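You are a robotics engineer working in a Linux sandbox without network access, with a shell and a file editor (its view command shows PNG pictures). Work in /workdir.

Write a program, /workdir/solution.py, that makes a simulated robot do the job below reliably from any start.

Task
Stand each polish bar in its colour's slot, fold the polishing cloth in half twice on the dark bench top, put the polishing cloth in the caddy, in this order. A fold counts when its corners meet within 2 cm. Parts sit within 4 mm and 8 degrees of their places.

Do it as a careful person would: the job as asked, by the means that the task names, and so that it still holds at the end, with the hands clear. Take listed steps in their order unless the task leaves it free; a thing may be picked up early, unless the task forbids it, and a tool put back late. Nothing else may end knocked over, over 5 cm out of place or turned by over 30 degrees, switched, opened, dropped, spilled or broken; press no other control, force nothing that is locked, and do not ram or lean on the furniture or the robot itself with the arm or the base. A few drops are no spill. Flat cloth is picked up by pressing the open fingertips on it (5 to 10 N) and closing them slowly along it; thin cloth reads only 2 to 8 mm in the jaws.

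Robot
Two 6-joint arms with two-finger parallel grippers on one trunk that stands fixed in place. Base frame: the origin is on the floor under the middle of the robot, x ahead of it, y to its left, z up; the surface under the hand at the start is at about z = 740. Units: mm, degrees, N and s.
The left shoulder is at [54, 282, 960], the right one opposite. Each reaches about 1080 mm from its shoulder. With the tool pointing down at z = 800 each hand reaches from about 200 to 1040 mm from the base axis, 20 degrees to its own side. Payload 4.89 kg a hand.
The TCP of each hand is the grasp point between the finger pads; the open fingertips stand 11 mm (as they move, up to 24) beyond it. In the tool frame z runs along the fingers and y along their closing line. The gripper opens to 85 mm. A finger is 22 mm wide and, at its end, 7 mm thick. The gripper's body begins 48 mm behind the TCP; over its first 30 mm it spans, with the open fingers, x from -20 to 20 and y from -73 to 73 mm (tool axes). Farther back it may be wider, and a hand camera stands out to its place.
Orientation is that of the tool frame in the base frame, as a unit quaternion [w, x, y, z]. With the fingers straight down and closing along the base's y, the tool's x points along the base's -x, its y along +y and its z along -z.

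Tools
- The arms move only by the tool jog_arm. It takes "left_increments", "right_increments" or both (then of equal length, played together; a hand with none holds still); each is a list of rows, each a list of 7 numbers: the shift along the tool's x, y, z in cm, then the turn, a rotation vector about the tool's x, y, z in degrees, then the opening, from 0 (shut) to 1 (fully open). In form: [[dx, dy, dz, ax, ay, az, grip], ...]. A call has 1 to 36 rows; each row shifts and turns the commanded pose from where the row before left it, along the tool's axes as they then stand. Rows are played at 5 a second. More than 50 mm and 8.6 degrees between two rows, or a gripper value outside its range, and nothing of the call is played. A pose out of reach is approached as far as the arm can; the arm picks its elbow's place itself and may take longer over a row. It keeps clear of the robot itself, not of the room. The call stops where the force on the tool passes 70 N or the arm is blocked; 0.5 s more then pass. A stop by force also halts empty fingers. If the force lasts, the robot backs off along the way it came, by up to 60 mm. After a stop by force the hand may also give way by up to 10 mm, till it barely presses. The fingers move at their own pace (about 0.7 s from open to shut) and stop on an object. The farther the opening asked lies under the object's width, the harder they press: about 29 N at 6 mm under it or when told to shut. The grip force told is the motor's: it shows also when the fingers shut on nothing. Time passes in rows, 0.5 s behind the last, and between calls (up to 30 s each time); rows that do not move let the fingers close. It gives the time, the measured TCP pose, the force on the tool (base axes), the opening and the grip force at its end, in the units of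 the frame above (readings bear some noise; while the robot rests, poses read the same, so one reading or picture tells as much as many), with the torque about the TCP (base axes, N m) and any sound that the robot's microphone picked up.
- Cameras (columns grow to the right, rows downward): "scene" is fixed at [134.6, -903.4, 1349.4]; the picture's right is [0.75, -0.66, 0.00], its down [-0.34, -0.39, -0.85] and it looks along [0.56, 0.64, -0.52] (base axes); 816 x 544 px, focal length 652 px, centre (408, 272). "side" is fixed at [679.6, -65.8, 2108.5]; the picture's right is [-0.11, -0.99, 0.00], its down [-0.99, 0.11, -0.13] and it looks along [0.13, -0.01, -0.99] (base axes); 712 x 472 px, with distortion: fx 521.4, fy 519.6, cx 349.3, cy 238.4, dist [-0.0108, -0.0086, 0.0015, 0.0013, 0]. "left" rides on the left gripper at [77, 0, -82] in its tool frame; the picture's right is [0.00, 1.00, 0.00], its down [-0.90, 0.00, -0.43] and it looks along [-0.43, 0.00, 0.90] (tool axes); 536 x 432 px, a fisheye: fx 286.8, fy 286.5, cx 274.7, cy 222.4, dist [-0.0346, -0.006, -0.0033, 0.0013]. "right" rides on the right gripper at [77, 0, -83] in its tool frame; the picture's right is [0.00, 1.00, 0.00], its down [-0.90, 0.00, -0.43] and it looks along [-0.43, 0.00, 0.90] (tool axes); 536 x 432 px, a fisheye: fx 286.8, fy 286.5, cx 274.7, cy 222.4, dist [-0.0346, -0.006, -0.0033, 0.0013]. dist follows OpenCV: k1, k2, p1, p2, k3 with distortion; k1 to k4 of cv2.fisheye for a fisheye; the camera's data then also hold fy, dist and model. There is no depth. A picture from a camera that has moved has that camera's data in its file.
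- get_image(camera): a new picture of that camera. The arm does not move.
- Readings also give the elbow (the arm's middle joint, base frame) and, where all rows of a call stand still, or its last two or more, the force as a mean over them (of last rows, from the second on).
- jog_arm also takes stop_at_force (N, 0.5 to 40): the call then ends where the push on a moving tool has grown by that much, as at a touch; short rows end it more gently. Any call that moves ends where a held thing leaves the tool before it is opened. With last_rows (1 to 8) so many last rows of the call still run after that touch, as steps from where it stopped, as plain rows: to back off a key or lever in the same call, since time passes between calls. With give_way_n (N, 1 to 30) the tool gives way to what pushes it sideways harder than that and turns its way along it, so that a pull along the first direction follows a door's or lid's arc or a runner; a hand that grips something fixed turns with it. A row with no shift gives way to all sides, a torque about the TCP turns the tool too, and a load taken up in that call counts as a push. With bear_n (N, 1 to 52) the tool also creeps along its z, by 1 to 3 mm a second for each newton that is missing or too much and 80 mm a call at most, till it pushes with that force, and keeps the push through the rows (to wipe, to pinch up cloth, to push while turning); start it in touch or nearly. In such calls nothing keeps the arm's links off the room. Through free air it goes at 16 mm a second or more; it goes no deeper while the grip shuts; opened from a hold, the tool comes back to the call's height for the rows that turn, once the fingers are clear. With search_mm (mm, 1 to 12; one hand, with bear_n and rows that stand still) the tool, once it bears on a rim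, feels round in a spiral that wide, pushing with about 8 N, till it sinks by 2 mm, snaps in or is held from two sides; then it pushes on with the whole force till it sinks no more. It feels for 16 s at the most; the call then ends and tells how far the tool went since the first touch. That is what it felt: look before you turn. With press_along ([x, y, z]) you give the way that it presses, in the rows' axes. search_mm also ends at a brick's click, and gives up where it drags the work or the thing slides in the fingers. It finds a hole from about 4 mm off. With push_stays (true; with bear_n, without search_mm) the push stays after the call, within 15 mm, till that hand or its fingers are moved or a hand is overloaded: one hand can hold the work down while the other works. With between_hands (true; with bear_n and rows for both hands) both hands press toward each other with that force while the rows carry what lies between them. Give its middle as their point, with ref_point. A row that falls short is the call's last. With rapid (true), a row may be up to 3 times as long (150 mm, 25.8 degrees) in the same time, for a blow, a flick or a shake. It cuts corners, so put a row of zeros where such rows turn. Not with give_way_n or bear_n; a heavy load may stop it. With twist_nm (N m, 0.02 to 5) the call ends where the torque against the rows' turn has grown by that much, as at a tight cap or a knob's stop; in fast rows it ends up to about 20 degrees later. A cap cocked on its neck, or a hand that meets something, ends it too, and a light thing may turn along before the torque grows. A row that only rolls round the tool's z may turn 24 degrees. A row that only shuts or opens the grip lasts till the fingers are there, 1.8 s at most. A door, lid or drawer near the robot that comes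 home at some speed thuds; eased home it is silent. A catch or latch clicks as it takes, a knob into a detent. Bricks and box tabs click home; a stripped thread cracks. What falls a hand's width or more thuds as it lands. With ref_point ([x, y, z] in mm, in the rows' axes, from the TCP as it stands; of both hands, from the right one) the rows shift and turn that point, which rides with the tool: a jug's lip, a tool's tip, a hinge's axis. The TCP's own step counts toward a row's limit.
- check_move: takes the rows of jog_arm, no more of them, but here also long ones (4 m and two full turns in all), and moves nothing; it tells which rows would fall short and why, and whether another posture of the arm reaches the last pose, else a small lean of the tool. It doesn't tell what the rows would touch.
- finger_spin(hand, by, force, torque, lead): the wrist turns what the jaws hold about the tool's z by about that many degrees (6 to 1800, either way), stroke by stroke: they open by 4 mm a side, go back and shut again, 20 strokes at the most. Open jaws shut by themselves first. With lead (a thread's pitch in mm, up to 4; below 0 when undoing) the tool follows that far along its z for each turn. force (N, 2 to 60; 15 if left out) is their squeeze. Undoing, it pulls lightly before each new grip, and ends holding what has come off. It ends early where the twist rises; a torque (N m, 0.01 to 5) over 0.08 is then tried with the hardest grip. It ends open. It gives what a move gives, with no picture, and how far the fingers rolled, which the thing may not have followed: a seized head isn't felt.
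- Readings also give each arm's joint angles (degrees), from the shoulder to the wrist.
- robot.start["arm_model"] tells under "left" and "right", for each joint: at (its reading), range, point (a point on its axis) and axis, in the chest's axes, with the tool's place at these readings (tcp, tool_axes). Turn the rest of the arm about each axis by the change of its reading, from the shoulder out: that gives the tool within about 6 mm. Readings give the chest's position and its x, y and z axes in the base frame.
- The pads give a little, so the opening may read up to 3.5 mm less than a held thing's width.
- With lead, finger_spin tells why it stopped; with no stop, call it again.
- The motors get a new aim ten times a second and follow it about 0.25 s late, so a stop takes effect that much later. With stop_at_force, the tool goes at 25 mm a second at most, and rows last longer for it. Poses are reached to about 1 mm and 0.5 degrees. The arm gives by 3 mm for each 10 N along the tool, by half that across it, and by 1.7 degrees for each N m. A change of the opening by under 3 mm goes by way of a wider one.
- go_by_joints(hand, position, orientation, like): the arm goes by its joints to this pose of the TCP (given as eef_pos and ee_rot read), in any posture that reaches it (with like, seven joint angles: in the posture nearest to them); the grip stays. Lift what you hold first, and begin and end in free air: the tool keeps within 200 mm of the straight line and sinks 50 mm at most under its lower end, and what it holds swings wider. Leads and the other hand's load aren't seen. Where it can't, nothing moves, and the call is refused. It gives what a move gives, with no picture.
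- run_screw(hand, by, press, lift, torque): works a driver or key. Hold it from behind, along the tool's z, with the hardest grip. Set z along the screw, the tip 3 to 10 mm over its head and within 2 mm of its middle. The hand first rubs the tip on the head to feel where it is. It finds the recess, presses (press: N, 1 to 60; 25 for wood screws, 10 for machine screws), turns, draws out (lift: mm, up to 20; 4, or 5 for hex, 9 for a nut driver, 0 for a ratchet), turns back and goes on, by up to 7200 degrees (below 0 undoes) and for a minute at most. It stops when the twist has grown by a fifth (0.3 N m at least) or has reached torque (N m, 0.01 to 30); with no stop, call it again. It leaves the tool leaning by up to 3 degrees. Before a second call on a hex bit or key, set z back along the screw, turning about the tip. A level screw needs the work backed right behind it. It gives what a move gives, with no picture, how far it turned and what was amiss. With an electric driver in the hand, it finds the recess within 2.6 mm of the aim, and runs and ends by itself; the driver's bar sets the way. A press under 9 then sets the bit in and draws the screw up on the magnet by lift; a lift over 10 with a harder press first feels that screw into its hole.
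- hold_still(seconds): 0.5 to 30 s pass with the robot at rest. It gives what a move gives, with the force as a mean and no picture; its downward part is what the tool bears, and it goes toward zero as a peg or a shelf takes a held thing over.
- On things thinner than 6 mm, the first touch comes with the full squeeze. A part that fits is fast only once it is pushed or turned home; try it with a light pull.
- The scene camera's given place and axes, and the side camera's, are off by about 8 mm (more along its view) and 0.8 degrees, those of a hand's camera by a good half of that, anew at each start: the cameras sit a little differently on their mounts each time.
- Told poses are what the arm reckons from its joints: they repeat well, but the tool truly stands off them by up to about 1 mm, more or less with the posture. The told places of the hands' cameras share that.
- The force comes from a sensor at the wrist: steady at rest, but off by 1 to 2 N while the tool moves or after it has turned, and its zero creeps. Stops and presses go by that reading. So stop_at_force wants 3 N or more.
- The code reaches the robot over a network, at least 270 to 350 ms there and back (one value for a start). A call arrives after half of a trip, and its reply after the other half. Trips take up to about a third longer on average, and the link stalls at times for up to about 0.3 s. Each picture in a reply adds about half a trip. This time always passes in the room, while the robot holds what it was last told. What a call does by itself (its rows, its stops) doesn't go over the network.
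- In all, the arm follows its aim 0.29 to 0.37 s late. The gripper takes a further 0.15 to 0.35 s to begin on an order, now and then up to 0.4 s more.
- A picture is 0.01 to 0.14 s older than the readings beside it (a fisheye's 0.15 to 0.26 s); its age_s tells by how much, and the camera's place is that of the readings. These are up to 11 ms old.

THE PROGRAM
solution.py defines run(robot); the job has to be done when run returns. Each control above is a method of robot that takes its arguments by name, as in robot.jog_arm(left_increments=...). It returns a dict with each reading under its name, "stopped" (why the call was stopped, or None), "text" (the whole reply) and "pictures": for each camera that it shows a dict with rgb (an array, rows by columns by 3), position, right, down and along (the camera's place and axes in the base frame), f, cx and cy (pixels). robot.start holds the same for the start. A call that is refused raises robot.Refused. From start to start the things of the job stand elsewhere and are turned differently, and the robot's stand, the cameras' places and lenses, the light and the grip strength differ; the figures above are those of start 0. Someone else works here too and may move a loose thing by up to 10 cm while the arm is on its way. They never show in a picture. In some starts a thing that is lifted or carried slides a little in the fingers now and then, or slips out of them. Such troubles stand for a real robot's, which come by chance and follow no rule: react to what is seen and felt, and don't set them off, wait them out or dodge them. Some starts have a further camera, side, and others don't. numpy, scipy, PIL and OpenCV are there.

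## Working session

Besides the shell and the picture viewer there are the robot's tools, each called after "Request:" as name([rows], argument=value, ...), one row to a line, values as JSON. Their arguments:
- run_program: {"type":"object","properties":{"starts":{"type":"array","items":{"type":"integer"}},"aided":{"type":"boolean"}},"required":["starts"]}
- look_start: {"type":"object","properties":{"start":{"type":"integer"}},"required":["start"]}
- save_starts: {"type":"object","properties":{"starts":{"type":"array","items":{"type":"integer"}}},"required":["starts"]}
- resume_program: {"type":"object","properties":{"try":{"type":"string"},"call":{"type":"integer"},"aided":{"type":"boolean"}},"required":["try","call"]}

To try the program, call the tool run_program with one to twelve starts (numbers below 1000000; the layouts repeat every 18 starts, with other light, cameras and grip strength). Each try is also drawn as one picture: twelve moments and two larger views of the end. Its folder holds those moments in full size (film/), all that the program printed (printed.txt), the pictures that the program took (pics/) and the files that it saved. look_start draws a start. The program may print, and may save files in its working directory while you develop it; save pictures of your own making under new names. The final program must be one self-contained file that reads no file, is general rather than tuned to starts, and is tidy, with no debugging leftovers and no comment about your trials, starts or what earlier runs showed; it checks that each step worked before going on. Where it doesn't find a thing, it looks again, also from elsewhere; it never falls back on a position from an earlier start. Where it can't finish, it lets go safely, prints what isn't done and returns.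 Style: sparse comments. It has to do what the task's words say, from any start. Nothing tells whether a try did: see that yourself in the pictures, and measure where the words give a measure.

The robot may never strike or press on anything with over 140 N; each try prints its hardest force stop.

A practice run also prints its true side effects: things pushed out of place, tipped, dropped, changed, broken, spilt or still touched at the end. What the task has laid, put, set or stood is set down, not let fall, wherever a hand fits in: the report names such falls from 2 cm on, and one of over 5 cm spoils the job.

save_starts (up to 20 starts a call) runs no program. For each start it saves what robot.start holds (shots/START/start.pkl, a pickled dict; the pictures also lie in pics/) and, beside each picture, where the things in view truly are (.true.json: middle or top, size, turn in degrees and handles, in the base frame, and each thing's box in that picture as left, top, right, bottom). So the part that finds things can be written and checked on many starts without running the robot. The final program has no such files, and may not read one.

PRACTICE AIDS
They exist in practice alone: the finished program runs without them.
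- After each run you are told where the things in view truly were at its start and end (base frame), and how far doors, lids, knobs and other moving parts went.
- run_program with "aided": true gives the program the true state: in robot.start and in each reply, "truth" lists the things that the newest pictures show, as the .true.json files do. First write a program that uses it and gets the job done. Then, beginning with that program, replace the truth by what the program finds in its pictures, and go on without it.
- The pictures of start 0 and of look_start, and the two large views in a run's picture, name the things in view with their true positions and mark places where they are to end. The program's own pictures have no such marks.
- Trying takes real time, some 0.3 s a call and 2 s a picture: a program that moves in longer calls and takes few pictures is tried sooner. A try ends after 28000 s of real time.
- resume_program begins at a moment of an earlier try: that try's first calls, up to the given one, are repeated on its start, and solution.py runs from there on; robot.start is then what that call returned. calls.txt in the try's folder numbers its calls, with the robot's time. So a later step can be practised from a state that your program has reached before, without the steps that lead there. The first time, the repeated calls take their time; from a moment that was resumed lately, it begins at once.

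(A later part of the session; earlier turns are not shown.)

```bash
cd /workdir; mkdir -p dev; cat > dev/sum.py <<'E'
import pickle,json,glob,numpy as np,cv2
for i in range(18):
    s=pickle.load(open(f'shots/{i}/start.pkl','rb'))
    th={}
    for f in glob.glob(f'shots/{i}/pics/*.true.json'):
        for t in json.load(open(f))['things']:
            th[t['name']+('T' if 'top' in t else '')]=t
    print('==',i,list(s['pictures']),s['left_eef_pos'],s['right_eef_pos'],s['chest position'],s['chest axes'][0], s['pictures']['scene']['position'])
    for k,t in th.items():
        print('   ',k,{a:b for a,b in t.items() if a not in('name','box')})
E
python3 dev/sum.py
```

```text
== 0 ['scene', 'right', 'left', 'side'] [574.2, 261.1, 1081.6] [710.8, -302.9, 983.4] [0.0, 0.1, 960.0] [1.0, -0.0004, 0.0] [ 134.6 -903.4 1349.4]
    black polish bar {'centre': [759.0, -62.0, 777.0], 'size': [26.0, 36.0, 75.0], 'yaw': 61.0, 'tilt': 0, 'foot_top_z': [740.0, 815.0]}
    brown polish bar {'centre': [698.0, -32.0, 777.0], 'size': [26.0, 36.0, 75.0], 'yaw': 78.0, 'tilt': 0, 'foot_top_z': [740.0, 815.0]}
    white polish bar {'centre': [662.0, -262.0, 777.0], 'size': [26.0, 36.0, 75.0], 'yaw': -132.0, 'tilt': 0, 'foot_top_z': [740.0, 815.0]}
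    green polish bar {'centre': [814.0, 388.0, 778.0], 'size': [26.0, 36.0, 75.0], 'yaw': 83.0, 'tilt': 2, 'foot_top_z': [740.0, 816.0]}
    blue polish bar {'centre': [822.0, -116.0, 777.0], 'size': [26.0, 36.0, 75.0], 'yaw': 146.0, 'tilt': 0, 'foot_top_z': [740.0, 815.0]}
    red polish bar {'centre': [780.0, 7.0, 777.0], 'size': [26.0, 36.0, 75.0], 'yaw': -92.0, 'tilt': 0, 'foot_top_z': [740.0, 815.0]}
    polishing cloth {'centre': [879.0, 285.0, 761.0], 'corners': [[869.0, 163.0, 741.0], [1006.0, 304.0, 764.0], [983.0, 351.0, 741.0], [795.0, 328.0, 741.0]], 'top_z': 805.0, 'own_corners': [[825.0, 374.0, 741.0], [832.0, 270.0, 743.0], [834.0, 236.0, 750.0], [983.0, 351.0, 741.0]], 'lies_open': 0.25}
    dark bench topT {'top': [945.0, -40.0, 740.0], 'size': [1190.0, 690.0], 'yaw': -90.0}
    caddyT {'top': [821.0, -370.0, 748.0], 'size': [208.0, 212.0], 'yaw': -90.0}
    caddy {'centre': [844.0, -370.0, 758.0], 'size': [224.0, 274.0, 36.0], 'yaw': -90.0, 'tilt': 0, 'foot_top_z': [740.0, 776.0]}
    leaflet {'centre': [1120.0, -308.0, 873.0], 'size': [420.0, 193.0, 265.0], 'yaw': -88.0, 'tilt': 0, 'foot_top_z': [740.0, 1005.0]}
== 1 ['scene', 'right', 'left', 'side'] [524.7, 196.6, 1073.9] [587.8, -391.8, 1074.0] [-0.1, 0.2, 960.1] [1.0, 0.0, 0.0] [  282.5 -1525.   1145.7]
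    black polish bar {'centre': [759.0, -210.0, 777.0], 'size': [26.0, 36.0, 75.0], 'yaw': -84.0, 'tilt': 0, 'foot_top_z': [740.0, 815.0]}
    brown polish bar {'centre': [816.0, -107.0, 777.0], 'size': [26.0, 36.0, 75.0], 'yaw': -88.0, 'tilt': 0, 'foot_top_z': [740.0, 815.0]}
    white polish bar {'centre': [642.0, -305.0, 777.0], 'size': [26.0, 36.0, 75.0], 'yaw': -85.0, 'tilt': 0, 'foot_top_z': [740.0, 815.0]}
    green polish bar {'centre': [715.0, -13.0, 777.0], 'size': [26.0, 36.0, 75.0], 'yaw': 87.0, 'tilt': 0, 'foot_top_z': [740.0, 815.0]}
    blue polish bar {'centre': [703.0, -211.0, 777.0], 'size': [26.0, 36.0, 75.0], 'yaw': -86.0, 'tilt': 0, 'foot_top_z': [740.0, 815.0]}
    red polish bar {'centre': [662.0, 36.0, 777.0], 'size': [26.0, 36.0, 75.0], 'yaw': -18.0, 'tilt': 0, 'foot_top_z': [740.0, 815.0]}
    polishing cloth {'centre': [922.0, 259.0, 758.0], 'corners': [[869.0, 169.0, 747.0], [1031.0, 210.0, 753.0], [1028.0, 322.0, 741.0], [871.0, 360.0, 741.0]], 'top_z': 798.0, 'own_corners': [[871.0, 360.0, 741.0], [904.0, 277.0, 741.0], [869.0, 205.0, 751.0], [1028.0, 322.0, 741.0]], 'lies_open': 0.27}
    dark bench topT {'top': [945.0, -90.0, 740.0], 'size': [1190.0, 690.0], 'yaw': -90.0}
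    caddyT {'top': [821.0, -420.0, 748.0], 'size': [208.0, 212.0], 'yaw': -90.0}
    caddy {'centre': [844.0, -420.0, 758.0], 'size': [224.0, 274.0, 36.0], 'yaw': -90.0, 'tilt': 0, 'foot_top_z': [740.0, 776.0]}
== 2 ['scene', 'right', 'left', 'side'] [536.5, 163.0, 1045.3] [507.1, -238.9, 1050.6] [-0.1, -0.0, 960.1] [1.0, -0.0004, 0.0] [  268.5 -1098.5  1290.8]
    black polish bar {'centre': [759.0, -253.0, 777.0], 'size': [26.0, 36.0, 75.0], 'yaw': 78.0, 'tilt': 0, 'foot_top_z': [740.0, 815.0]}
    brown polish bar {'centre': [643.0, 48.0, 777.0], 'size': [26.0, 36.0, 75.0], 'yaw': 37.0, 'tilt': 0, 'foot_top_z': [740.0, 815.0]}
    white polish bar {'centre': [622.0, -176.0, 777.0], 'size': [26.0, 36.0, 75.0], 'yaw': -17.0, 'tilt': 0, 'foot_top_z': [740.0, 815.0]}
    green polish bar {'centre': [900.0, 105.0, 777.0], 'size': [26.0, 36.0, 75.0], 'yaw': -142.0, 'tilt': 0, 'foot_top_z': [740.0, 815.0]}
    blue polish bar {'centre': [884.0, -220.0, 777.0], 'size': [26.0, 36.0, 75.0], 'yaw': -122.0, 'tilt': 0, 'foot_top_z': [740.0, 815.0]}
    red polish bar {'centre': [735.0, 208.0, 777.0], 'size': [26.0, 36.0, 75.0], 'yaw': 155.0, 'tilt': 0, 'foot_top_z': [740.0, 815.0]}
    polishing cloth {'centre': [950.0, 287.0, 758.0], 'corners': [[892.0, 213.0, 743.0], [1046.0, 236.0, 747.0], [1057.0, 346.0, 741.0], [881.0, 364.0, 753.0]], 'top_z': 802.0, 'own_corners': [[882.0, 363.0, 741.0], [934.0, 297.0, 741.0], [903.0, 248.0, 741.0], [1057.0, 346.0, 741.0]], 'lies_open': 0.26}
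    dark bench topT {'top': [945.0, -90.0, 740.0], 'size': [1190.0, 690.0], 'yaw': -90.0}
    caddyT {'top': [821.0, -420.0, 748.0], 'size': [208.0, 212.0], 'yaw': -90.0}
== 3 ['scene', 'right', 'left', 'side'] [542.2, 142.9, 1061.5] [605.0, -328.5, 1012.8] [-0.0, -0.1, 960.0] [1.0, -0.0004, 0.0] [ 102.6  778.5 1259. ]
    black polish bar {'centre': [669.0, -501.0, 777.0], 'size': [26.0, 36.0, 75.0], 'yaw': 117.0, 'tilt': 0, 'foot_top_z': [740.0, 815.0]}
    brown polish bar {'centre': [846.0, 87.0, 777.0], 'size': [26.0, 36.0, 75.0], 'yaw': -4.0, 'tilt': 0, 'foot_top_z': [740.0, 815.0]}
    white polish bar {'centre': [716.0, -254.0, 777.0], 'size': [26.0, 36.0, 75.0], 'yaw': -52.0, 'tilt': 0, 'foot_top_z': [740.0, 815.0]}
    green polish bar {'centre': [793.0, 12.0, 777.0], 'size': [26.0, 36.0, 75.0], 'yaw': -62.0, 'tilt': 0, 'foot_top_z': [740.0, 815.0]}
    blue polish bar {'centre': [636.0, -131.0, 777.0], 'size': [26.0, 36.0, 75.0], 'yaw': 30.0, 'tilt': 0, 'foot_top_z': [740.0, 815.0]}
    red polish bar {'centre': [658.0, -67.0, 777.0], 'size': [26.0, 36.0, 75.0], 'yaw': 143.0, 'tilt': 0, 'foot_top_z': [740.0, 815.0]}
    polishing cloth {'centre': [856.0, 296.0, 760.0], 'corners': [[861.0, 203.0, 741.0], [956.0, 332.0, 762.0], [909.0, 385.0, 741.0], [757.0, 335.0, 744.0]], 'top_z': 794.0, 'own_corners': [[757.0, 335.0, 744.0], [830.0, 291.0, 742.0], [818.0, 233.0, 741.0], [909.0, 385.0, 741.0]], 'lies_open': 0.23}
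    dark bench topT {'top': [945.0, -90.0, 740.0], 'size': [1190.0, 690.0], 'yaw': -90.0}
    caddyT {'top': [821.0, -420.0, 748.0], 'size': [208.0, 212.0], 'yaw': -90.0}
    caddy {'centre': [844.0, -420.0, 758.0], 'size': [224.0, 274.0, 36.0], 'yaw': -90.0, 'tilt': 0, 'foot_top_z': [740.0, 776.0]}
== 4 ['scene', 'right', 'left', 'side'] [584.1, 199.5, 1047.4] [676.0, -399.5, 1029.0] [0.1, -0.1, 960.1] [1.0, -0.0004, 0.0] [-319.1 1380.8 1536.3]
    black polish bar {'centre': [909.0, -139.0, 777.0], 'size': [26.0, 36.0, 75.0], 'yaw': -152.0, 'tilt': 0, 'foot_top_z': [740.0, 815.0]}
    brown polish bar {'centre': [709.0, -123.0, 777.0], 'size': [26.0, 36.0, 75.0], 'yaw': -124.0, 'tilt': 0, 'foot_top_z': [740.0, 815.0]}
    white polish bar {'centre': [678.0, -184.0, 777.0], 'size': [26.0, 36.0, 75.0], 'yaw': -103.0, 'tilt': 0, 'foot_top_z': [740.0, 815.0]}
    green polish bar {'centre': [737.0, 212.0, 777.0], 'size': [26.0, 36.0, 75.0], 'yaw': -75.0, 'tilt': 0, 'foot_top_z': [740.0, 815.0]}
    blue polish bar {'centre': [745.0, -200.0, 777.0], 'size': [26.0, 36.0, 75.0], 'yaw': 95.0, 'tilt': 0, 'foot_top_z': [740.0, 815.0]}
    red polish bar {'centre': [872.0, -31.0, 777.0], 'size': [26.0, 36.0, 75.0], 'yaw': 158.0, 'tilt': 0, 'foot_top_z': [740.0, 815.0]}
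    polishing cloth {'centre': [965.0, 299.0, 762.0], 'corners': [[984.0, 189.0, 750.0], [1072.0, 326.0, 767.0], [1035.0, 391.0, 741.0], [864.0, 330.0, 741.0]], 'top_z': 798.0, 'own_corners': [[866.0, 330.0, 754.0], [924.0, 282.0, 743.0], [950.0, 212.0, 741.0], [1035.0, 391.0, 741.0]], 'lies_open': 0.25}
    dark bench topT {'top': [945.0, -40.0, 740.0], 'size': [1190.0, 690.0], 'yaw': -90.0}
    caddyT {'top': [821.0, -370.0, 748.0], 'size': [208.0, 212.0], 'yaw': -90.0}
    caddy {'centre': [844.0, -370.0, 758.0], 'size': [224.0, 274.0, 36.0], 'yaw': -90.0, 'tilt': 0, 'foot_top_z': [740.0, 776.0]}
== 5 ['scene', 'right', 'left', 'side'] [527.5, 189.1, 1053.9] [601.0, -234.1, 1070.2] [0.1, -0.0, 959.9] [1.0, -0.0004, 0.0] [  445.8 -1028.2  1352.8]
    black polish bar {'centre': [883.0, -148.0, 777.0], 'size': [26.0, 36.0, 75.0], 'yaw': -102.0, 'tilt': 0, 'foot_top_z': [740.0, 815.0]}
    brown polish bar {'centre': [898.0, 139.0, 777.0], 'size': [26.0, 36.0, 75.0], 'yaw': -57.0, 'tilt': 0, 'foot_top_z': [740.0, 815.0]}
    white polish bar {'centre': [674.0, -477.0, 777.0], 'size': [26.0, 36.0, 75.0], 'yaw': 108.0, 'tilt': 0, 'foot_top_z': [740.0, 815.0]}
    green polish bar {'centre': [681.0, 137.0, 777.0], 'size': [26.0, 36.0, 75.0], 'yaw': 131.0, 'tilt': 0, 'foot_top_z': [740.0, 815.0]}
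    blue polish bar {'centre': [860.0, 80.0, 777.0], 'size': [26.0, 36.0, 75.0], 'yaw': 168.0, 'tilt': 0, 'foot_top_z': [740.0, 815.0]}
    red polish bar {'centre': [673.0, 15.0, 777.0], 'size': [26.0, 36.0, 75.0], 'yaw': 43.0, 'tilt': 0, 'foot_top_z': [740.0, 815.0]}
    polishing cloth {'centre': [945.0, 347.0, 759.0], 'corners': [[958.0, 237.0, 741.0], [1070.0, 384.0, 759.0], [1031.0, 448.0, 741.0], [850.0, 388.0, 745.0]], 'top_z': 799.0, 'own_corners': [[850.0, 388.0, 745.0], [921.0, 354.0, 741.0], [929.0, 275.0, 755.0], [1031.0, 448.0, 741.0]], 'lies_open': 0.27}
    dark bench topT {'top': [945.0, 10.0, 740.0], 'size': [1190.0, 690.0], 'yaw': -90.0}
    caddyT {'top': [821.0, -320.0, 748.0], 'size': [208.0, 212.0], 'yaw': -90.0}
    caddy {'centre': [844.0, -320.0, 758.0], 'size': [224.0, 274.0, 36.0], 'yaw': -90.0, 'tilt': 0, 'foot_top_z': [740.0, 776.0]}
== 6 ['scene', 'right', 'left', 'side'] [529.4, 184.0, 1050.4] [507.0, -239.3, 1063.6] [0.1, 0.1, 960.0] [1.0, -0.0004, 0.0] [  421.3 -1378.9  1478.9]
    black polish bar {'centre': [647.0, 57.0, 777.0], 'size': [26.0, 36.0, 75.0], 'yaw': -72.0, 'tilt': 0, 'foot_top_z': [740.0, 815.0]}
    brown polish bar {'centre': [751.0, 462.0, 777.0], 'size': [26.0, 36.0, 75.0], 'yaw': -60.0, 'tilt': 0, 'foot_top_z': [740.0, 815.0]}
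    white polish bar {'centre': [664.0, -357.0, 777.0], 'size': [26.0, 36.0, 75.0], 'yaw': -77.0, 'tilt': 0, 'foot_top_z': [740.0, 815.0]}
    green polish bar {'centre': [723.0, 288.0, 777.0], 'size': [26.0, 36.0, 75.0], 'yaw': -10.0, 'tilt': 0, 'foot_top_z': [740.0, 815.0]}
    blue polish bar {'centre': [670.0, -481.0, 777.0], 'size': [26.0, 36.0, 75.0], 'yaw': 145.0, 'tilt': 0, 'foot_top_z': [740.0, 815.0]}
    red polish bar {'centre': [764.0, 228.0, 777.0], 'size': [26.0, 36.0, 75.0], 'yaw': 154.0, 'tilt': 0, 'foot_top_z': [740.0, 815.0]}
    polishing cloth {'centre': [930.0, 305.0, 757.0], 'corners': [[917.0, 213.0, 751.0], [1036.0, 272.0, 751.0], [1001.0, 399.0, 741.0], [833.0, 346.0, 748.0]], 'top_z': 792.0, 'own_corners': [[833.0, 346.0, 748.0], [905.0, 303.0, 741.0], [915.0, 239.0, 744.0], [1001.0, 399.0, 741.0]], 'lies_open': 0.26}
    dark bench topT {'top': [945.0, 10.0, 740.0], 'size': [1190.0, 690.0], 'yaw': -90.0}
    caddyT {'top': [821.0, -320.0, 748.0], 'size': [208.0, 212.0], 'yaw': -90.0}
== 7 ['scene', 'right', 'left', 'side'] [545.2, 131.9, 1006.8] [614.3, -386.5, 1062.7] [-0.2, -0.0, 959.9] [1.0, -0.0004, 0.0] [  223.8 -1467.2  1176.5]
    black polish bar {'centre': [754.0, -264.0, 777.0], 'size': [26.0, 36.0, 75.0], 'yaw': 171.0, 'tilt': 0, 'foot_top_z': [740.0, 815.0]}
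    brown polish bar {'centre': [850.0, 307.0, 777.0], 'size': [26.0, 36.0, 75.0], 'yaw': -156.0, 'tilt': 0, 'foot_top_z': [740.0, 815.0]}
    white polish bar {'centre': [702.0, -498.0, 777.0], 'size': [26.0, 36.0, 75.0], 'yaw': -124.0, 'tilt': 0, 'foot_top_z': [740.0, 815.0]}
    green polish bar {'centre': [906.0, 99.0, 777.0], 'size': [26.0, 36.0, 75.0], 'yaw': -115.0, 'tilt': 0, 'foot_top_z': [740.0, 815.0]}
    blue polish bar {'centre': [729.0, -134.0, 777.0], 'size': [26.0, 36.0, 75.0], 'yaw': -2.0, 'tilt': 0, 'foot_top_z': [740.0, 815.0]}
    red polish bar {'centre': [720.0, -49.0, 777.0], 'size': [26.0, 36.0, 75.0], 'yaw': -101.0, 'tilt': 0, 'foot_top_z': [740.0, 815.0]}
    polishing cloth {'centre': [991.0, 208.0, 760.0], 'corners': [[955.0, 128.0, 745.0], [1099.0, 214.0, 771.0], [1078.0, 273.0, 741.0], [898.0, 263.0, 742.0]], 'top_z': 798.0, 'own_corners': [[898.0, 263.0, 742.0], [956.0, 196.0, 741.0], [940.0, 159.0, 741.0], [1078.0, 273.0, 741.0]], 'lies_open': 0.22}
    dark bench topT {'top': [995.0, -90.0, 740.0], 'size': [1190.0, 690.0], 'yaw': -90.0}
    caddyT {'top': [871.0, -420.0, 748.0], 'size': [208.0, 212.0], 'yaw': -90.0}
    caddy {'centre': [894.0, -420.0, 758.0], 'size': [224.0, 274.0, 36.0], 'yaw': -90.0, 'tilt': 0, 'foot_top_z': [740.0, 776.0]}
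== 8 ['scene', 'right', 'left', 'side'] [537.6, 159.8, 1087.1] [574.0, -429.3, 1086.2] [-0.1, -0.1, 960.0] [1.0, 0.0, 0.0] [ 151.1 -969.3 1311.4]
    black polish bar {'centre': [815.0, -532.0, 777.0], 'size': [26.0, 36.0, 75.0], 'yaw': 118.0, 'tilt': 0, 'foot_top_z': [740.0, 815.0]}
    brown polish bar {'centre': [903.0, -13.0, 777.0], 'size': [26.0, 36.0, 75.0], 'yaw': -81.0, 'tilt': 0, 'foot_top_z': [740.0, 815.0]}
    white polish bar {'centre': [681.0, -385.0, 777.0], 'size': [26.0, 36.0, 75.0], 'yaw': -18.0, 'tilt': 0, 'foot_top_z': [740.0, 815.0]}
    green polish bar {'centre': [707.0, 307.0, 777.0], 'size': [26.0, 36.0, 75.0], 'yaw': 105.0, 'tilt': 0, 'foot_top_z': [740.0, 815.0]}
    blue polish bar {'centre': [661.0, -570.0, 777.0], 'size': [26.0, 36.0, 75.0], 'yaw': 34.0, 'tilt': 0, 'foot_top_z': [740.0, 815.0]}
    red polish bar {'centre': [801.0, 410.0, 777.0], 'size': [26.0, 36.0, 75.0], 'yaw': 70.0, 'tilt': 0, 'foot_top_z': [740.0, 815.0]}
    polishing cloth {'centre': [886.0, 261.0, 757.0], 'corners': [[894.0, 158.0, 760.0], [1000.0, 257.0, 758.0], [935.0, 363.0, 741.0], [797.0, 323.0, 741.0]], 'top_z': 796.0, 'own_corners': [[797.0, 323.0, 741.0], [864.0, 269.0, 746.0], [877.0, 194.0, 765.0], [935.0, 363.0, 741.0]], 'lies_open': 0.26}
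    dark bench topT {'top': [945.0, -90.0, 740.0], 'size': [1190.0, 690.0], 'yaw': -90.0}
    caddyT {'top': [808.0, -212.0, 748.0], 'size': [208.0, 212.0], 'yaw': 90.0}
    caddy {'centre': [785.0, -212.0, 758.0], 'size': [224.0, 274.0, 36.0], 'yaw': 90.0, 'tilt': 0, 'foot_top_z': [740.0, 776.0]}
== 9 ['scene', 'right', 'left', 'side'] [610.1, 243.1, 990.1] [644.9, -347.2, 1005.7] [-0.1, -0.0, 960.1] [1.0, -0.0004, 0.0] [  522.  -1157.   1182.6]
    black polish bar {'centre': [694.0, -463.0, 777.0], 'size': [26.0, 36.0, 75.0], 'yaw': -24.0, 'tilt': 0, 'foot_top_z': [740.0, 815.0]}
    brown polish bar {'centre': [769.0, 132.0, 777.0], 'size': [26.0, 36.0, 75.0], 'yaw': -3.0, 'tilt': 0, 'foot_top_z': [740.0, 815.0]}
    white polish bar {'centre': [707.0, -226.0, 777.0], 'size': [26.0, 36.0, 75.0], 'yaw': 125.0, 'tilt': 0, 'foot_top_z': [740.0, 815.0]}
    green polish bar {'centre': [715.0, 49.0, 777.0], 'size': [26.0, 36.0, 75.0], 'yaw': 51.0, 'tilt': 0, 'foot_top_z': [740.0, 815.0]}
    blue polish bar {'centre': [739.0, -56.0, 777.0], 'size': [26.0, 36.0, 75.0], 'yaw': 41.0, 'tilt': 0, 'foot_top_z': [740.0, 815.0]}
    red polish bar {'centre': [901.0, 136.0, 777.0], 'size': [26.0, 36.0, 75.0], 'yaw': 160.0, 'tilt': 0, 'foot_top_z': [740.0, 815.0]}
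    polishing cloth {'centre': [938.0, 340.0, 758.0], 'corners': [[890.0, 187.0, 742.0], [1040.0, 278.0, 757.0], [1064.0, 374.0, 741.0], [880.0, 432.0, 744.0]], 'top_z': 796.0, 'own_corners': [[880.0, 432.0, 744.0], [918.0, 357.0, 743.0], [890.0, 187.0, 742.0], [1064.0, 374.0, 741.0]], 'lies_open': 0.33}
    dark bench topT {'top': [995.0, -40.0, 740.0], 'size': [1190.0, 690.0], 'yaw': -90.0}
    caddyT {'top': [871.0, -370.0, 748.0], 'size': [208.0, 212.0], 'yaw': -90.0}
    caddy {'centre': [894.0, -370.0, 758.0], 'size': [224.0, 274.0, 36.0], 'yaw': -90.0, 'tilt': 0, 'foot_top_z': [740.0, 776.0]}
== 10 ['scene', 'right', 'left', 'side'] [570.5, 166.7, 1081.8] [682.4, -346.7, 990.2] [0.2, -0.1, 960.0] [1.0, -0.0004, 0.0] [ 245.9  925.6 1207.1]
    black polish bar {'centre': [709.0, -257.0, 777.0], 'size': [26.0, 36.0, 75.0], 'yaw': -121.0, 'tilt': 0, 'foot_top_z': [740.0, 815.0]}
    brown polish bar {'centre': [748.0, 45.0, 777.0], 'size': [26.0, 36.0, 75.0], 'yaw': 138.0, 'tilt': 0, 'foot_top_z': [740.0, 815.0]}
    white polish bar {'centre': [838.0, -158.0, 777.0], 'size': [26.0, 36.0, 75.0], 'yaw': 82.0, 'tilt': 0, 'foot_top_z': [740.0, 815.0]}
    green polish bar {'centre': [850.0, 181.0, 777.0], 'size': [26.0, 36.0, 75.0], 'yaw': 6.0, 'tilt': 0, 'foot_top_z': [740.0, 815.0]}
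    blue polish bar {'centre': [769.0, -42.0, 777.0], 'size': [26.0, 36.0, 75.0], 'yaw': -13.0, 'tilt': 0, 'foot_top_z': [740.0, 815.0]}
    red polish bar {'centre': [732.0, 143.0, 777.0], 'size': [26.0, 36.0, 75.0], 'yaw': 20.0, 'tilt': 0, 'foot_top_z': [740.0, 815.0]}
    polishing cloth {'centre': [933.0, 305.0, 758.0], 'corners': [[890.0, 210.0, 746.0], [1028.0, 267.0, 754.0], [1014.0, 394.0, 741.0], [863.0, 377.0, 742.0]], 'top_z': 804.0, 'own_corners': [[863.0, 377.0, 742.0], [916.0, 321.0, 742.0], [892.0, 249.0, 741.0], [1014.0, 394.0, 741.0]], 'lies_open': 0.25}
    dark bench topT {'top': [995.0, -40.0, 740.0], 'size': [1190.0, 690.0], 'yaw': -90.0}
    caddyT {'top': [871.0, -370.0, 748.0], 'size': [208.0, 212.0], 'yaw': -90.0}
    caddy {'centre': [894.0, -370.0, 758.0], 'size': [224.0, 274.0, 36.0], 'yaw': -90.0, 'tilt': 0, 'foot_top_z': [740.0, 776.0]}
== 11 ['scene', 'right', 'left', 'side'] [533.0, 173.0, 1087.3] [500.1, -252.8, 1060.7] [0.1, -0.2, 960.0] [1.0, -0.0004, 0.0] [ 485.6 1035.9 1386.7]
    black polish bar {'centre': [777.0, 3.0, 777.0], 'size': [26.0, 36.0, 75.0], 'yaw': 90.0, 'tilt': 0, 'foot_top_z': [740.0, 815.0]}
    brown polish bar {'centre': [888.0, 93.0, 777.0], 'size': [26.0, 36.0, 75.0], 'yaw': -28.0, 'tilt': 0, 'foot_top_z': [740.0, 815.0]}
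    white polish bar {'centre': [697.0, -498.0, 777.0], 'size': [26.0, 36.0, 75.0], 'yaw': -152.0, 'tilt': 0, 'foot_top_z': [740.0, 815.0]}
    green polish bar {'centre': [740.0, 115.0, 777.0], 'size': [26.0, 36.0, 75.0], 'yaw': 122.0, 'tilt': 0, 'foot_top_z': [740.0, 815.0]}
    blue polish bar {'centre': [698.0, -2.0, 777.0], 'size': [26.0, 36.0, 75.0], 'yaw': 75.0, 'tilt': 0, 'foot_top_z': [740.0, 815.0]}
    red polish bar {'centre': [789.0, 185.0, 777.0], 'size': [26.0, 36.0, 75.0], 'yaw': 47.0, 'tilt': 0, 'foot_top_z': [740.0, 815.0]}
    polishing cloth {'centre': [944.0, 346.0, 759.0], 'corners': [[929.0, 249.0, 741.0], [1054.0, 339.0, 751.0], [1027.0, 449.0, 741.0], [850.0, 393.0, 745.0]], 'top_z': 797.0, 'own_corners': [[850.0, 393.0, 745.0], [925.0, 344.0, 741.0], [915.0, 269.0, 749.0], [1027.0, 449.0, 741.0]], 'lies_open': 0.26}
    dark bench topT {'top': [945.0, 10.0, 740.0], 'size': [1190.0, 690.0], 'yaw': -90.0}
    caddyT {'top': [821.0, -320.0, 748.0], 'size': [208.0, 212.0], 'yaw': -90.0}
== 12 ['scene', 'right', 'left', 'side'] [651.0, 229.0, 1014.5] [570.1, -183.3, 1032.0] [-0.0, -0.1, 960.1] [1.0, -0.0004, 0.0] [ 405.  1113.2 1131.4]
    black polish bar {'centre': [697.0, -39.0, 777.0], 'size': [26.0, 36.0, 75.0], 'yaw': 99.0, 'tilt': 0, 'foot_top_z': [740.0, 815.0]}
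    brown polish bar {'centre': [877.0, 118.0, 777.0], 'size': [26.0, 36.0, 75.0], 'yaw': -165.0, 'tilt': 0, 'foot_top_z': [740.0, 815.0]}
    white polish bar {'centre': [644.0, -233.0, 777.0], 'size': [26.0, 36.0, 75.0], 'yaw': -18.0, 'tilt': 0, 'foot_top_z': [740.0, 815.0]}
    green polish bar {'centre': [769.0, 483.0, 777.0], 'size': [26.0, 36.0, 75.0], 'yaw': 172.0, 'tilt': 0, 'foot_top_z': [740.0, 815.0]}
    blue polish bar {'centre': [763.0, 123.0, 777.0], 'size': [26.0, 36.0, 75.0], 'yaw': 106.0, 'tilt': 0, 'foot_top_z': [740.0, 815.0]}
    red polish bar {'centre': [915.0, 187.0, 777.0], 'size': [26.0, 36.0, 75.0], 'yaw': 103.0, 'tilt': 0, 'foot_top_z': [740.0, 815.0]}
    polishing cloth {'centre': [949.0, 301.0, 760.0], 'corners': [[911.0, 217.0, 746.0], [1041.0, 263.0, 749.0], [1022.0, 372.0, 744.0], [869.0, 365.0, 748.0]], 'top_z': 803.0, 'own_corners': [[869.0, 365.0, 748.0], [929.0, 310.0, 741.0], [901.0, 261.0, 741.0], [1022.0, 372.0, 744.0]], 'lies_open': 0.22}
    dark bench topT {'top': [945.0, 10.0, 740.0], 'size': [1190.0, 690.0], 'yaw': -90.0}
    caddyT {'top': [821.0, -320.0, 748.0], 'size': [208.0, 212.0], 'yaw': -90.0}
    caddy {'centre': [844.0, -320.0, 758.0], 'size': [224.0, 274.0, 36.0], 'yaw': -90.0, 'tilt': 0, 'foot_top_z': [740.0, 776.0]}
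== 13 ['scene', 'right', 'left', 'side'] [625.5, 137.2, 997.8] [582.0, -448.3, 1008.0] [-0.0, 0.1, 960.0] [1.0, 0.0, 0.0] [  136.7 -1006.   1242.5]
    black polish bar {'centre': [654.0, -347.0, 777.0], 'size': [26.0, 36.0, 75.0], 'yaw': 107.0, 'tilt': 0, 'foot_top_z': [740.0, 815.0]}
    brown polish bar {'centre': [662.0, 201.0, 777.0], 'size': [26.0, 36.0, 75.0], 'yaw': 0.0, 'tilt': 0, 'foot_top_z': [740.0, 815.0]}
    white polish bar {'centre': [660.0, -520.0, 777.0], 'size': [26.0, 36.0, 75.0], 'yaw': -56.0, 'tilt': 0, 'foot_top_z': [740.0, 815.0]}
    green polish bar {'centre': [769.0, 39.0, 777.0], 'size': [26.0, 36.0, 75.0], 'yaw': 169.0, 'tilt': 0, 'foot_top_z': [740.0, 815.0]}
    blue polish bar {'centre': [714.0, -203.0, 777.0], 'size': [26.0, 36.0, 75.0], 'yaw': -42.0, 'tilt': 0, 'foot_top_z': [740.0, 815.0]}
    red polish bar {'centre': [836.0, -9.0, 777.0], 'size': [26.0, 36.0, 75.0], 'yaw': 176.0, 'tilt': 0, 'foot_top_z': [740.0, 815.0]}
    polishing cloth {'centre': [931.0, 307.0, 758.0], 'corners': [[893.0, 149.0, 757.0], [1032.0, 253.0, 741.0], [1050.0, 365.0, 741.0], [859.0, 382.0, 751.0]], 'top_z': 796.0, 'own_corners': [[859.0, 382.0, 751.0], [917.0, 319.0, 741.0], [893.0, 149.0, 757.0], [1050.0, 365.0, 741.0]], 'lies_open': 0.31}
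    dark bench topT {'top': [945.0, -90.0, 740.0], 'size': [1190.0, 690.0], 'yaw': -90.0}
    caddyT {'top': [821.0, -420.0, 748.0], 'size': [208.0, 212.0], 'yaw': -90.0}
    caddy {'centre': [844.0, -420.0, 758.0], 'size': [224.0, 274.0, 36.0], 'yaw': -90.0, 'tilt': 0, 'foot_top_z': [740.0, 776.0]}
== 14 ['scene', 'right', 'left', 'side'] [632.9, 314.8, 1044.9] [545.2, -303.4, 1020.3] [0.1, 0.3, 960.0] [1.0, 0.0, 0.0] [  421.  -1378.8  1472.2]
    black polish bar {'centre': [670.0, -195.0, 777.0], 'size': [26.0, 36.0, 75.0], 'yaw': -45.0, 'tilt': 0, 'foot_top_z': [740.0, 815.0]}
    brown polish bar {'centre': [813.0, 96.0, 777.0], 'size': [26.0, 36.0, 75.0], 'yaw': -80.0, 'tilt': 0, 'foot_top_z': [740.0, 815.0]}
    white polish bar {'centre': [651.0, -481.0, 777.0], 'size': [26.0, 36.0, 75.0], 'yaw': -87.0, 'tilt': 0, 'foot_top_z': [740.0, 815.0]}
    green polish bar {'centre': [720.0, 83.0, 777.0], 'size': [26.0, 36.0, 75.0], 'yaw': -45.0, 'tilt': 0, 'foot_top_z': [740.0, 815.0]}
    blue polish bar {'centre': [669.0, 142.0, 777.0], 'size': [26.0, 36.0, 75.0], 'yaw': 108.0, 'tilt': 0, 'foot_top_z': [740.0, 815.0]}
    red polish bar {'centre': [734.0, 245.0, 777.0], 'size': [26.0, 36.0, 75.0], 'yaw': -100.0, 'tilt': 0, 'foot_top_z': [740.0, 815.0]}
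    polishing cloth {'centre': [926.0, 306.0, 759.0], 'corners': [[863.0, 197.0, 759.0], [1030.0, 244.0, 765.0], [1052.0, 347.0, 741.0], [863.0, 397.0, 741.0]], 'top_z': 800.0, 'own_corners': [[863.0, 397.0, 741.0], [907.0, 321.0, 742.0], [863.0, 197.0, 759.0], [1052.0, 347.0, 741.0]], 'lies_open': 0.29}
    dark bench topT {'top': [945.0, 10.0, 740.0], 'size': [1190.0, 690.0], 'yaw': -90.0}
    caddyT {'top': [821.0, -320.0, 748.0], 'size': [208.0, 212.0], 'yaw': -90.0}
    caddy {'centre': [844.0, -320.0, 758.0], 'size': [224.0, 274.0, 36.0], 'yaw': -90.0, 'tilt': 0, 'foot_top_z': [740.0, 776.0]}
== 15 ['scene', 'right', 'left', 'side'] [651.6, 361.6, 1077.5] [574.3, -268.1, 1059.5] [-0.3, -0.0, 960.1] [1.0, -0.0004, 0.0] [ 105.6  858.3 1183.8]
    black polish bar {'centre': [743.0, -25.0, 777.0], 'size': [26.0, 36.0, 75.0], 'yaw': 30.0, 'tilt': 0, 'foot_top_z': [740.0, 815.0]}
    brown polish bar {'centre': [900.0, 209.0, 777.0], 'size': [26.0, 36.0, 75.0], 'yaw': -39.0, 'tilt': 0, 'foot_top_z': [740.0, 815.0]}
    white polish bar {'centre': [725.0, -234.0, 777.0], 'size': [26.0, 36.0, 75.0], 'yaw': 171.0, 'tilt': 0, 'foot_top_z': [740.0, 815.0]}
    green polish bar {'centre': [709.0, 146.0, 777.0], 'size': [26.0, 36.0, 75.0], 'yaw': 23.0, 'tilt': 0, 'foot_top_z': [740.0, 815.0]}
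    blue polish bar {'centre': [851.0, -2.0, 777.0], 'size': [26.0, 36.0, 75.0], 'yaw': 164.0, 'tilt': 0, 'foot_top_z': [740.0, 815.0]}
    red polish bar {'centre': [881.0, 444.0, 777.0], 'size': [26.0, 36.0, 75.0], 'yaw': -77.0, 'tilt': 0, 'foot_top_z': [740.0, 815.0]}
    polishing cloth {'centre': [978.0, 291.0, 759.0], 'corners': [[976.0, 183.0, 743.0], [1075.0, 312.0, 758.0], [1045.0, 376.0, 741.0], [883.0, 321.0, 748.0]], 'top_z': 794.0, 'own_corners': [[883.0, 321.0, 748.0], [952.0, 287.0, 741.0], [949.0, 213.0, 741.0], [1045.0, 376.0, 741.0]], 'lies_open': 0.23}
    dark bench topT {'top': [995.0, 10.0, 740.0], 'size': [1190.0, 690.0], 'yaw': -90.0}
    caddyT {'top': [871.0, -320.0, 748.0], 'size': [208.0, 212.0], 'yaw': -90.0}
== 16 ['scene', 'right', 'left', 'side'] [539.9, 267.8, 1070.8] [568.2, -273.5, 1019.8] [0.1, -0.1, 960.1] [1.0, -0.0004, 0.0] [  75.  -785.8 1187.1]
    black polish bar {'centre': [776.0, -475.0, 777.0], 'size': [26.0, 36.0, 75.0], 'yaw': -166.0, 'tilt': 0, 'foot_top_z': [740.0, 815.0]}
    brown polish bar {'centre': [864.0, 198.0, 777.0], 'size': [26.0, 36.0, 75.0], 'yaw': -122.0, 'tilt': 0, 'foot_top_z': [740.0, 815.0]}
    white polish bar {'centre': [833.0, -171.0, 777.0], 'size': [26.0, 36.0, 75.0], 'yaw': 80.0, 'tilt': 0, 'foot_top_z': [740.0, 815.0]}
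    green polish bar {'centre': [693.0, 261.0, 777.0], 'size': [26.0, 36.0, 75.0], 'yaw': -17.0, 'tilt': 0, 'foot_top_z': [740.0, 815.0]}
    blue polish bar {'centre': [788.0, -5.0, 777.0], 'size': [26.0, 36.0, 75.0], 'yaw': 3.0, 'tilt': 0, 'foot_top_z': [740.0, 815.0]}
    red polish bar {'centre': [936.0, 135.0, 777.0], 'size': [26.0, 36.0, 75.0], 'yaw': 48.0, 'tilt': 0, 'foot_top_z': [740.0, 815.0]}
    polishing cloth {'centre': [894.0, 278.0, 762.0], 'corners': [[975.0, 188.0, 757.0], [1020.0, 308.0, 741.0], [834.0, 371.0, 741.0], [844.0, 227.0, 797.0]], 'top_z': 803.0, 'own_corners': [[834.0, 371.0, 741.0], [872.0, 290.0, 742.0], [862.0, 252.0, 773.0], [1020.0, 308.0, 741.0]], 'lies_open': 0.25}
    dark bench topT {'top': [945.0, 10.0, 740.0], 'size': [1190.0, 690.0], 'yaw': -90.0}
    caddyT {'top': [821.0, -320.0, 748.0], 'size': [208.0, 212.0], 'yaw': -90.0}
    caddy {'centre': [844.0, -320.0, 758.0], 'size': [224.0, 274.0, 36.0], 'yaw': -90.0, 'tilt': 0, 'foot_top_z': [740.0, 776.0]}
== 17 ['scene', 'right', 'left', 'side'] [508.4, 236.7, 1065.5] [516.5, -219.0, 1053.7] [-0.1, -0.0, 959.9] [1.0, -0.0004, 0.0] [ 336.9 -950.  1326.5]
    black polish bar {'centre': [657.0, 81.0, 777.0], 'size': [26.0, 36.0, 75.0], 'yaw': 55.0, 'tilt': 0, 'foot_top_z': [740.0, 815.0]}
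    brown polish bar {'centre': [682.0, 303.0, 777.0], 'size': [26.0, 36.0, 75.0], 'yaw': -94.0, 'tilt': 0, 'foot_top_z': [740.0, 815.0]}
    white polish bar {'centre': [661.0, -264.0, 777.0], 'size': [26.0, 36.0, 75.0], 'yaw': -70.0, 'tilt': 0, 'foot_top_z': [740.0, 815.0]}
    green polish bar {'centre': [751.0, 238.0, 777.0], 'size': [26.0, 36.0, 75.0], 'yaw': -61.0, 'tilt': 0, 'foot_top_z': [740.0, 815.0]}
    blue polish bar {'centre': [765.0, -81.0, 777.0], 'size': [26.0, 36.0, 75.0], 'yaw': -67.0, 'tilt': 0, 'foot_top_z': [740.0, 815.0]}
    red polish bar {'centre': [614.0, 159.0, 777.0], 'size': [26.0, 36.0, 75.0], 'yaw': 168.0, 'tilt': 0, 'foot_top_z': [740.0, 815.0]}
    polishing cloth {'centre': [901.0, 361.0, 761.0], 'corners': [[992.0, 282.0, 744.0], [1057.0, 374.0, 741.0], [842.0, 447.0, 745.0], [833.0, 289.0, 748.0]], 'top_z': 805.0, 'own_corners': [[831.0, 440.0, 747.0], [873.0, 379.0, 741.0], [844.0, 324.0, 745.0], [1057.0, 374.0, 741.0]], 'lies_open': 0.27}
    dark bench topT {'top': [945.0, 60.0, 740.0], 'size': [1190.0, 690.0], 'yaw': -90.0}
    caddyT {'top': [821.0, -270.0, 748.0], 'size': [208.0, 212.0], 'yaw': -90.0}
```

```bash
cd /workdir; cat > dev/mont.py <<'E'
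import pickle,numpy as np,cv2
for g in range(3):
    ims=[]
    for i in range(6*g,6*g+6):
        s=pickle.load(open(f'shots/{i}/start.pkl','rb'))
        im=s['pictures']['scene']['rgb'][:,:,::-1].copy()
        im=cv2.resize(im,(816,544))
        cv2.putText(im,str(i),(10,30),0,1,(0,255,255),2)
        ims.append(im)
    cv2.imwrite(f'dev/m{g}.png',np.vstack([np.hstack(ims[k:k+2]) for k in (0,2,4)]))
E
python3 dev/mont.py
```

```text
(no output)
```

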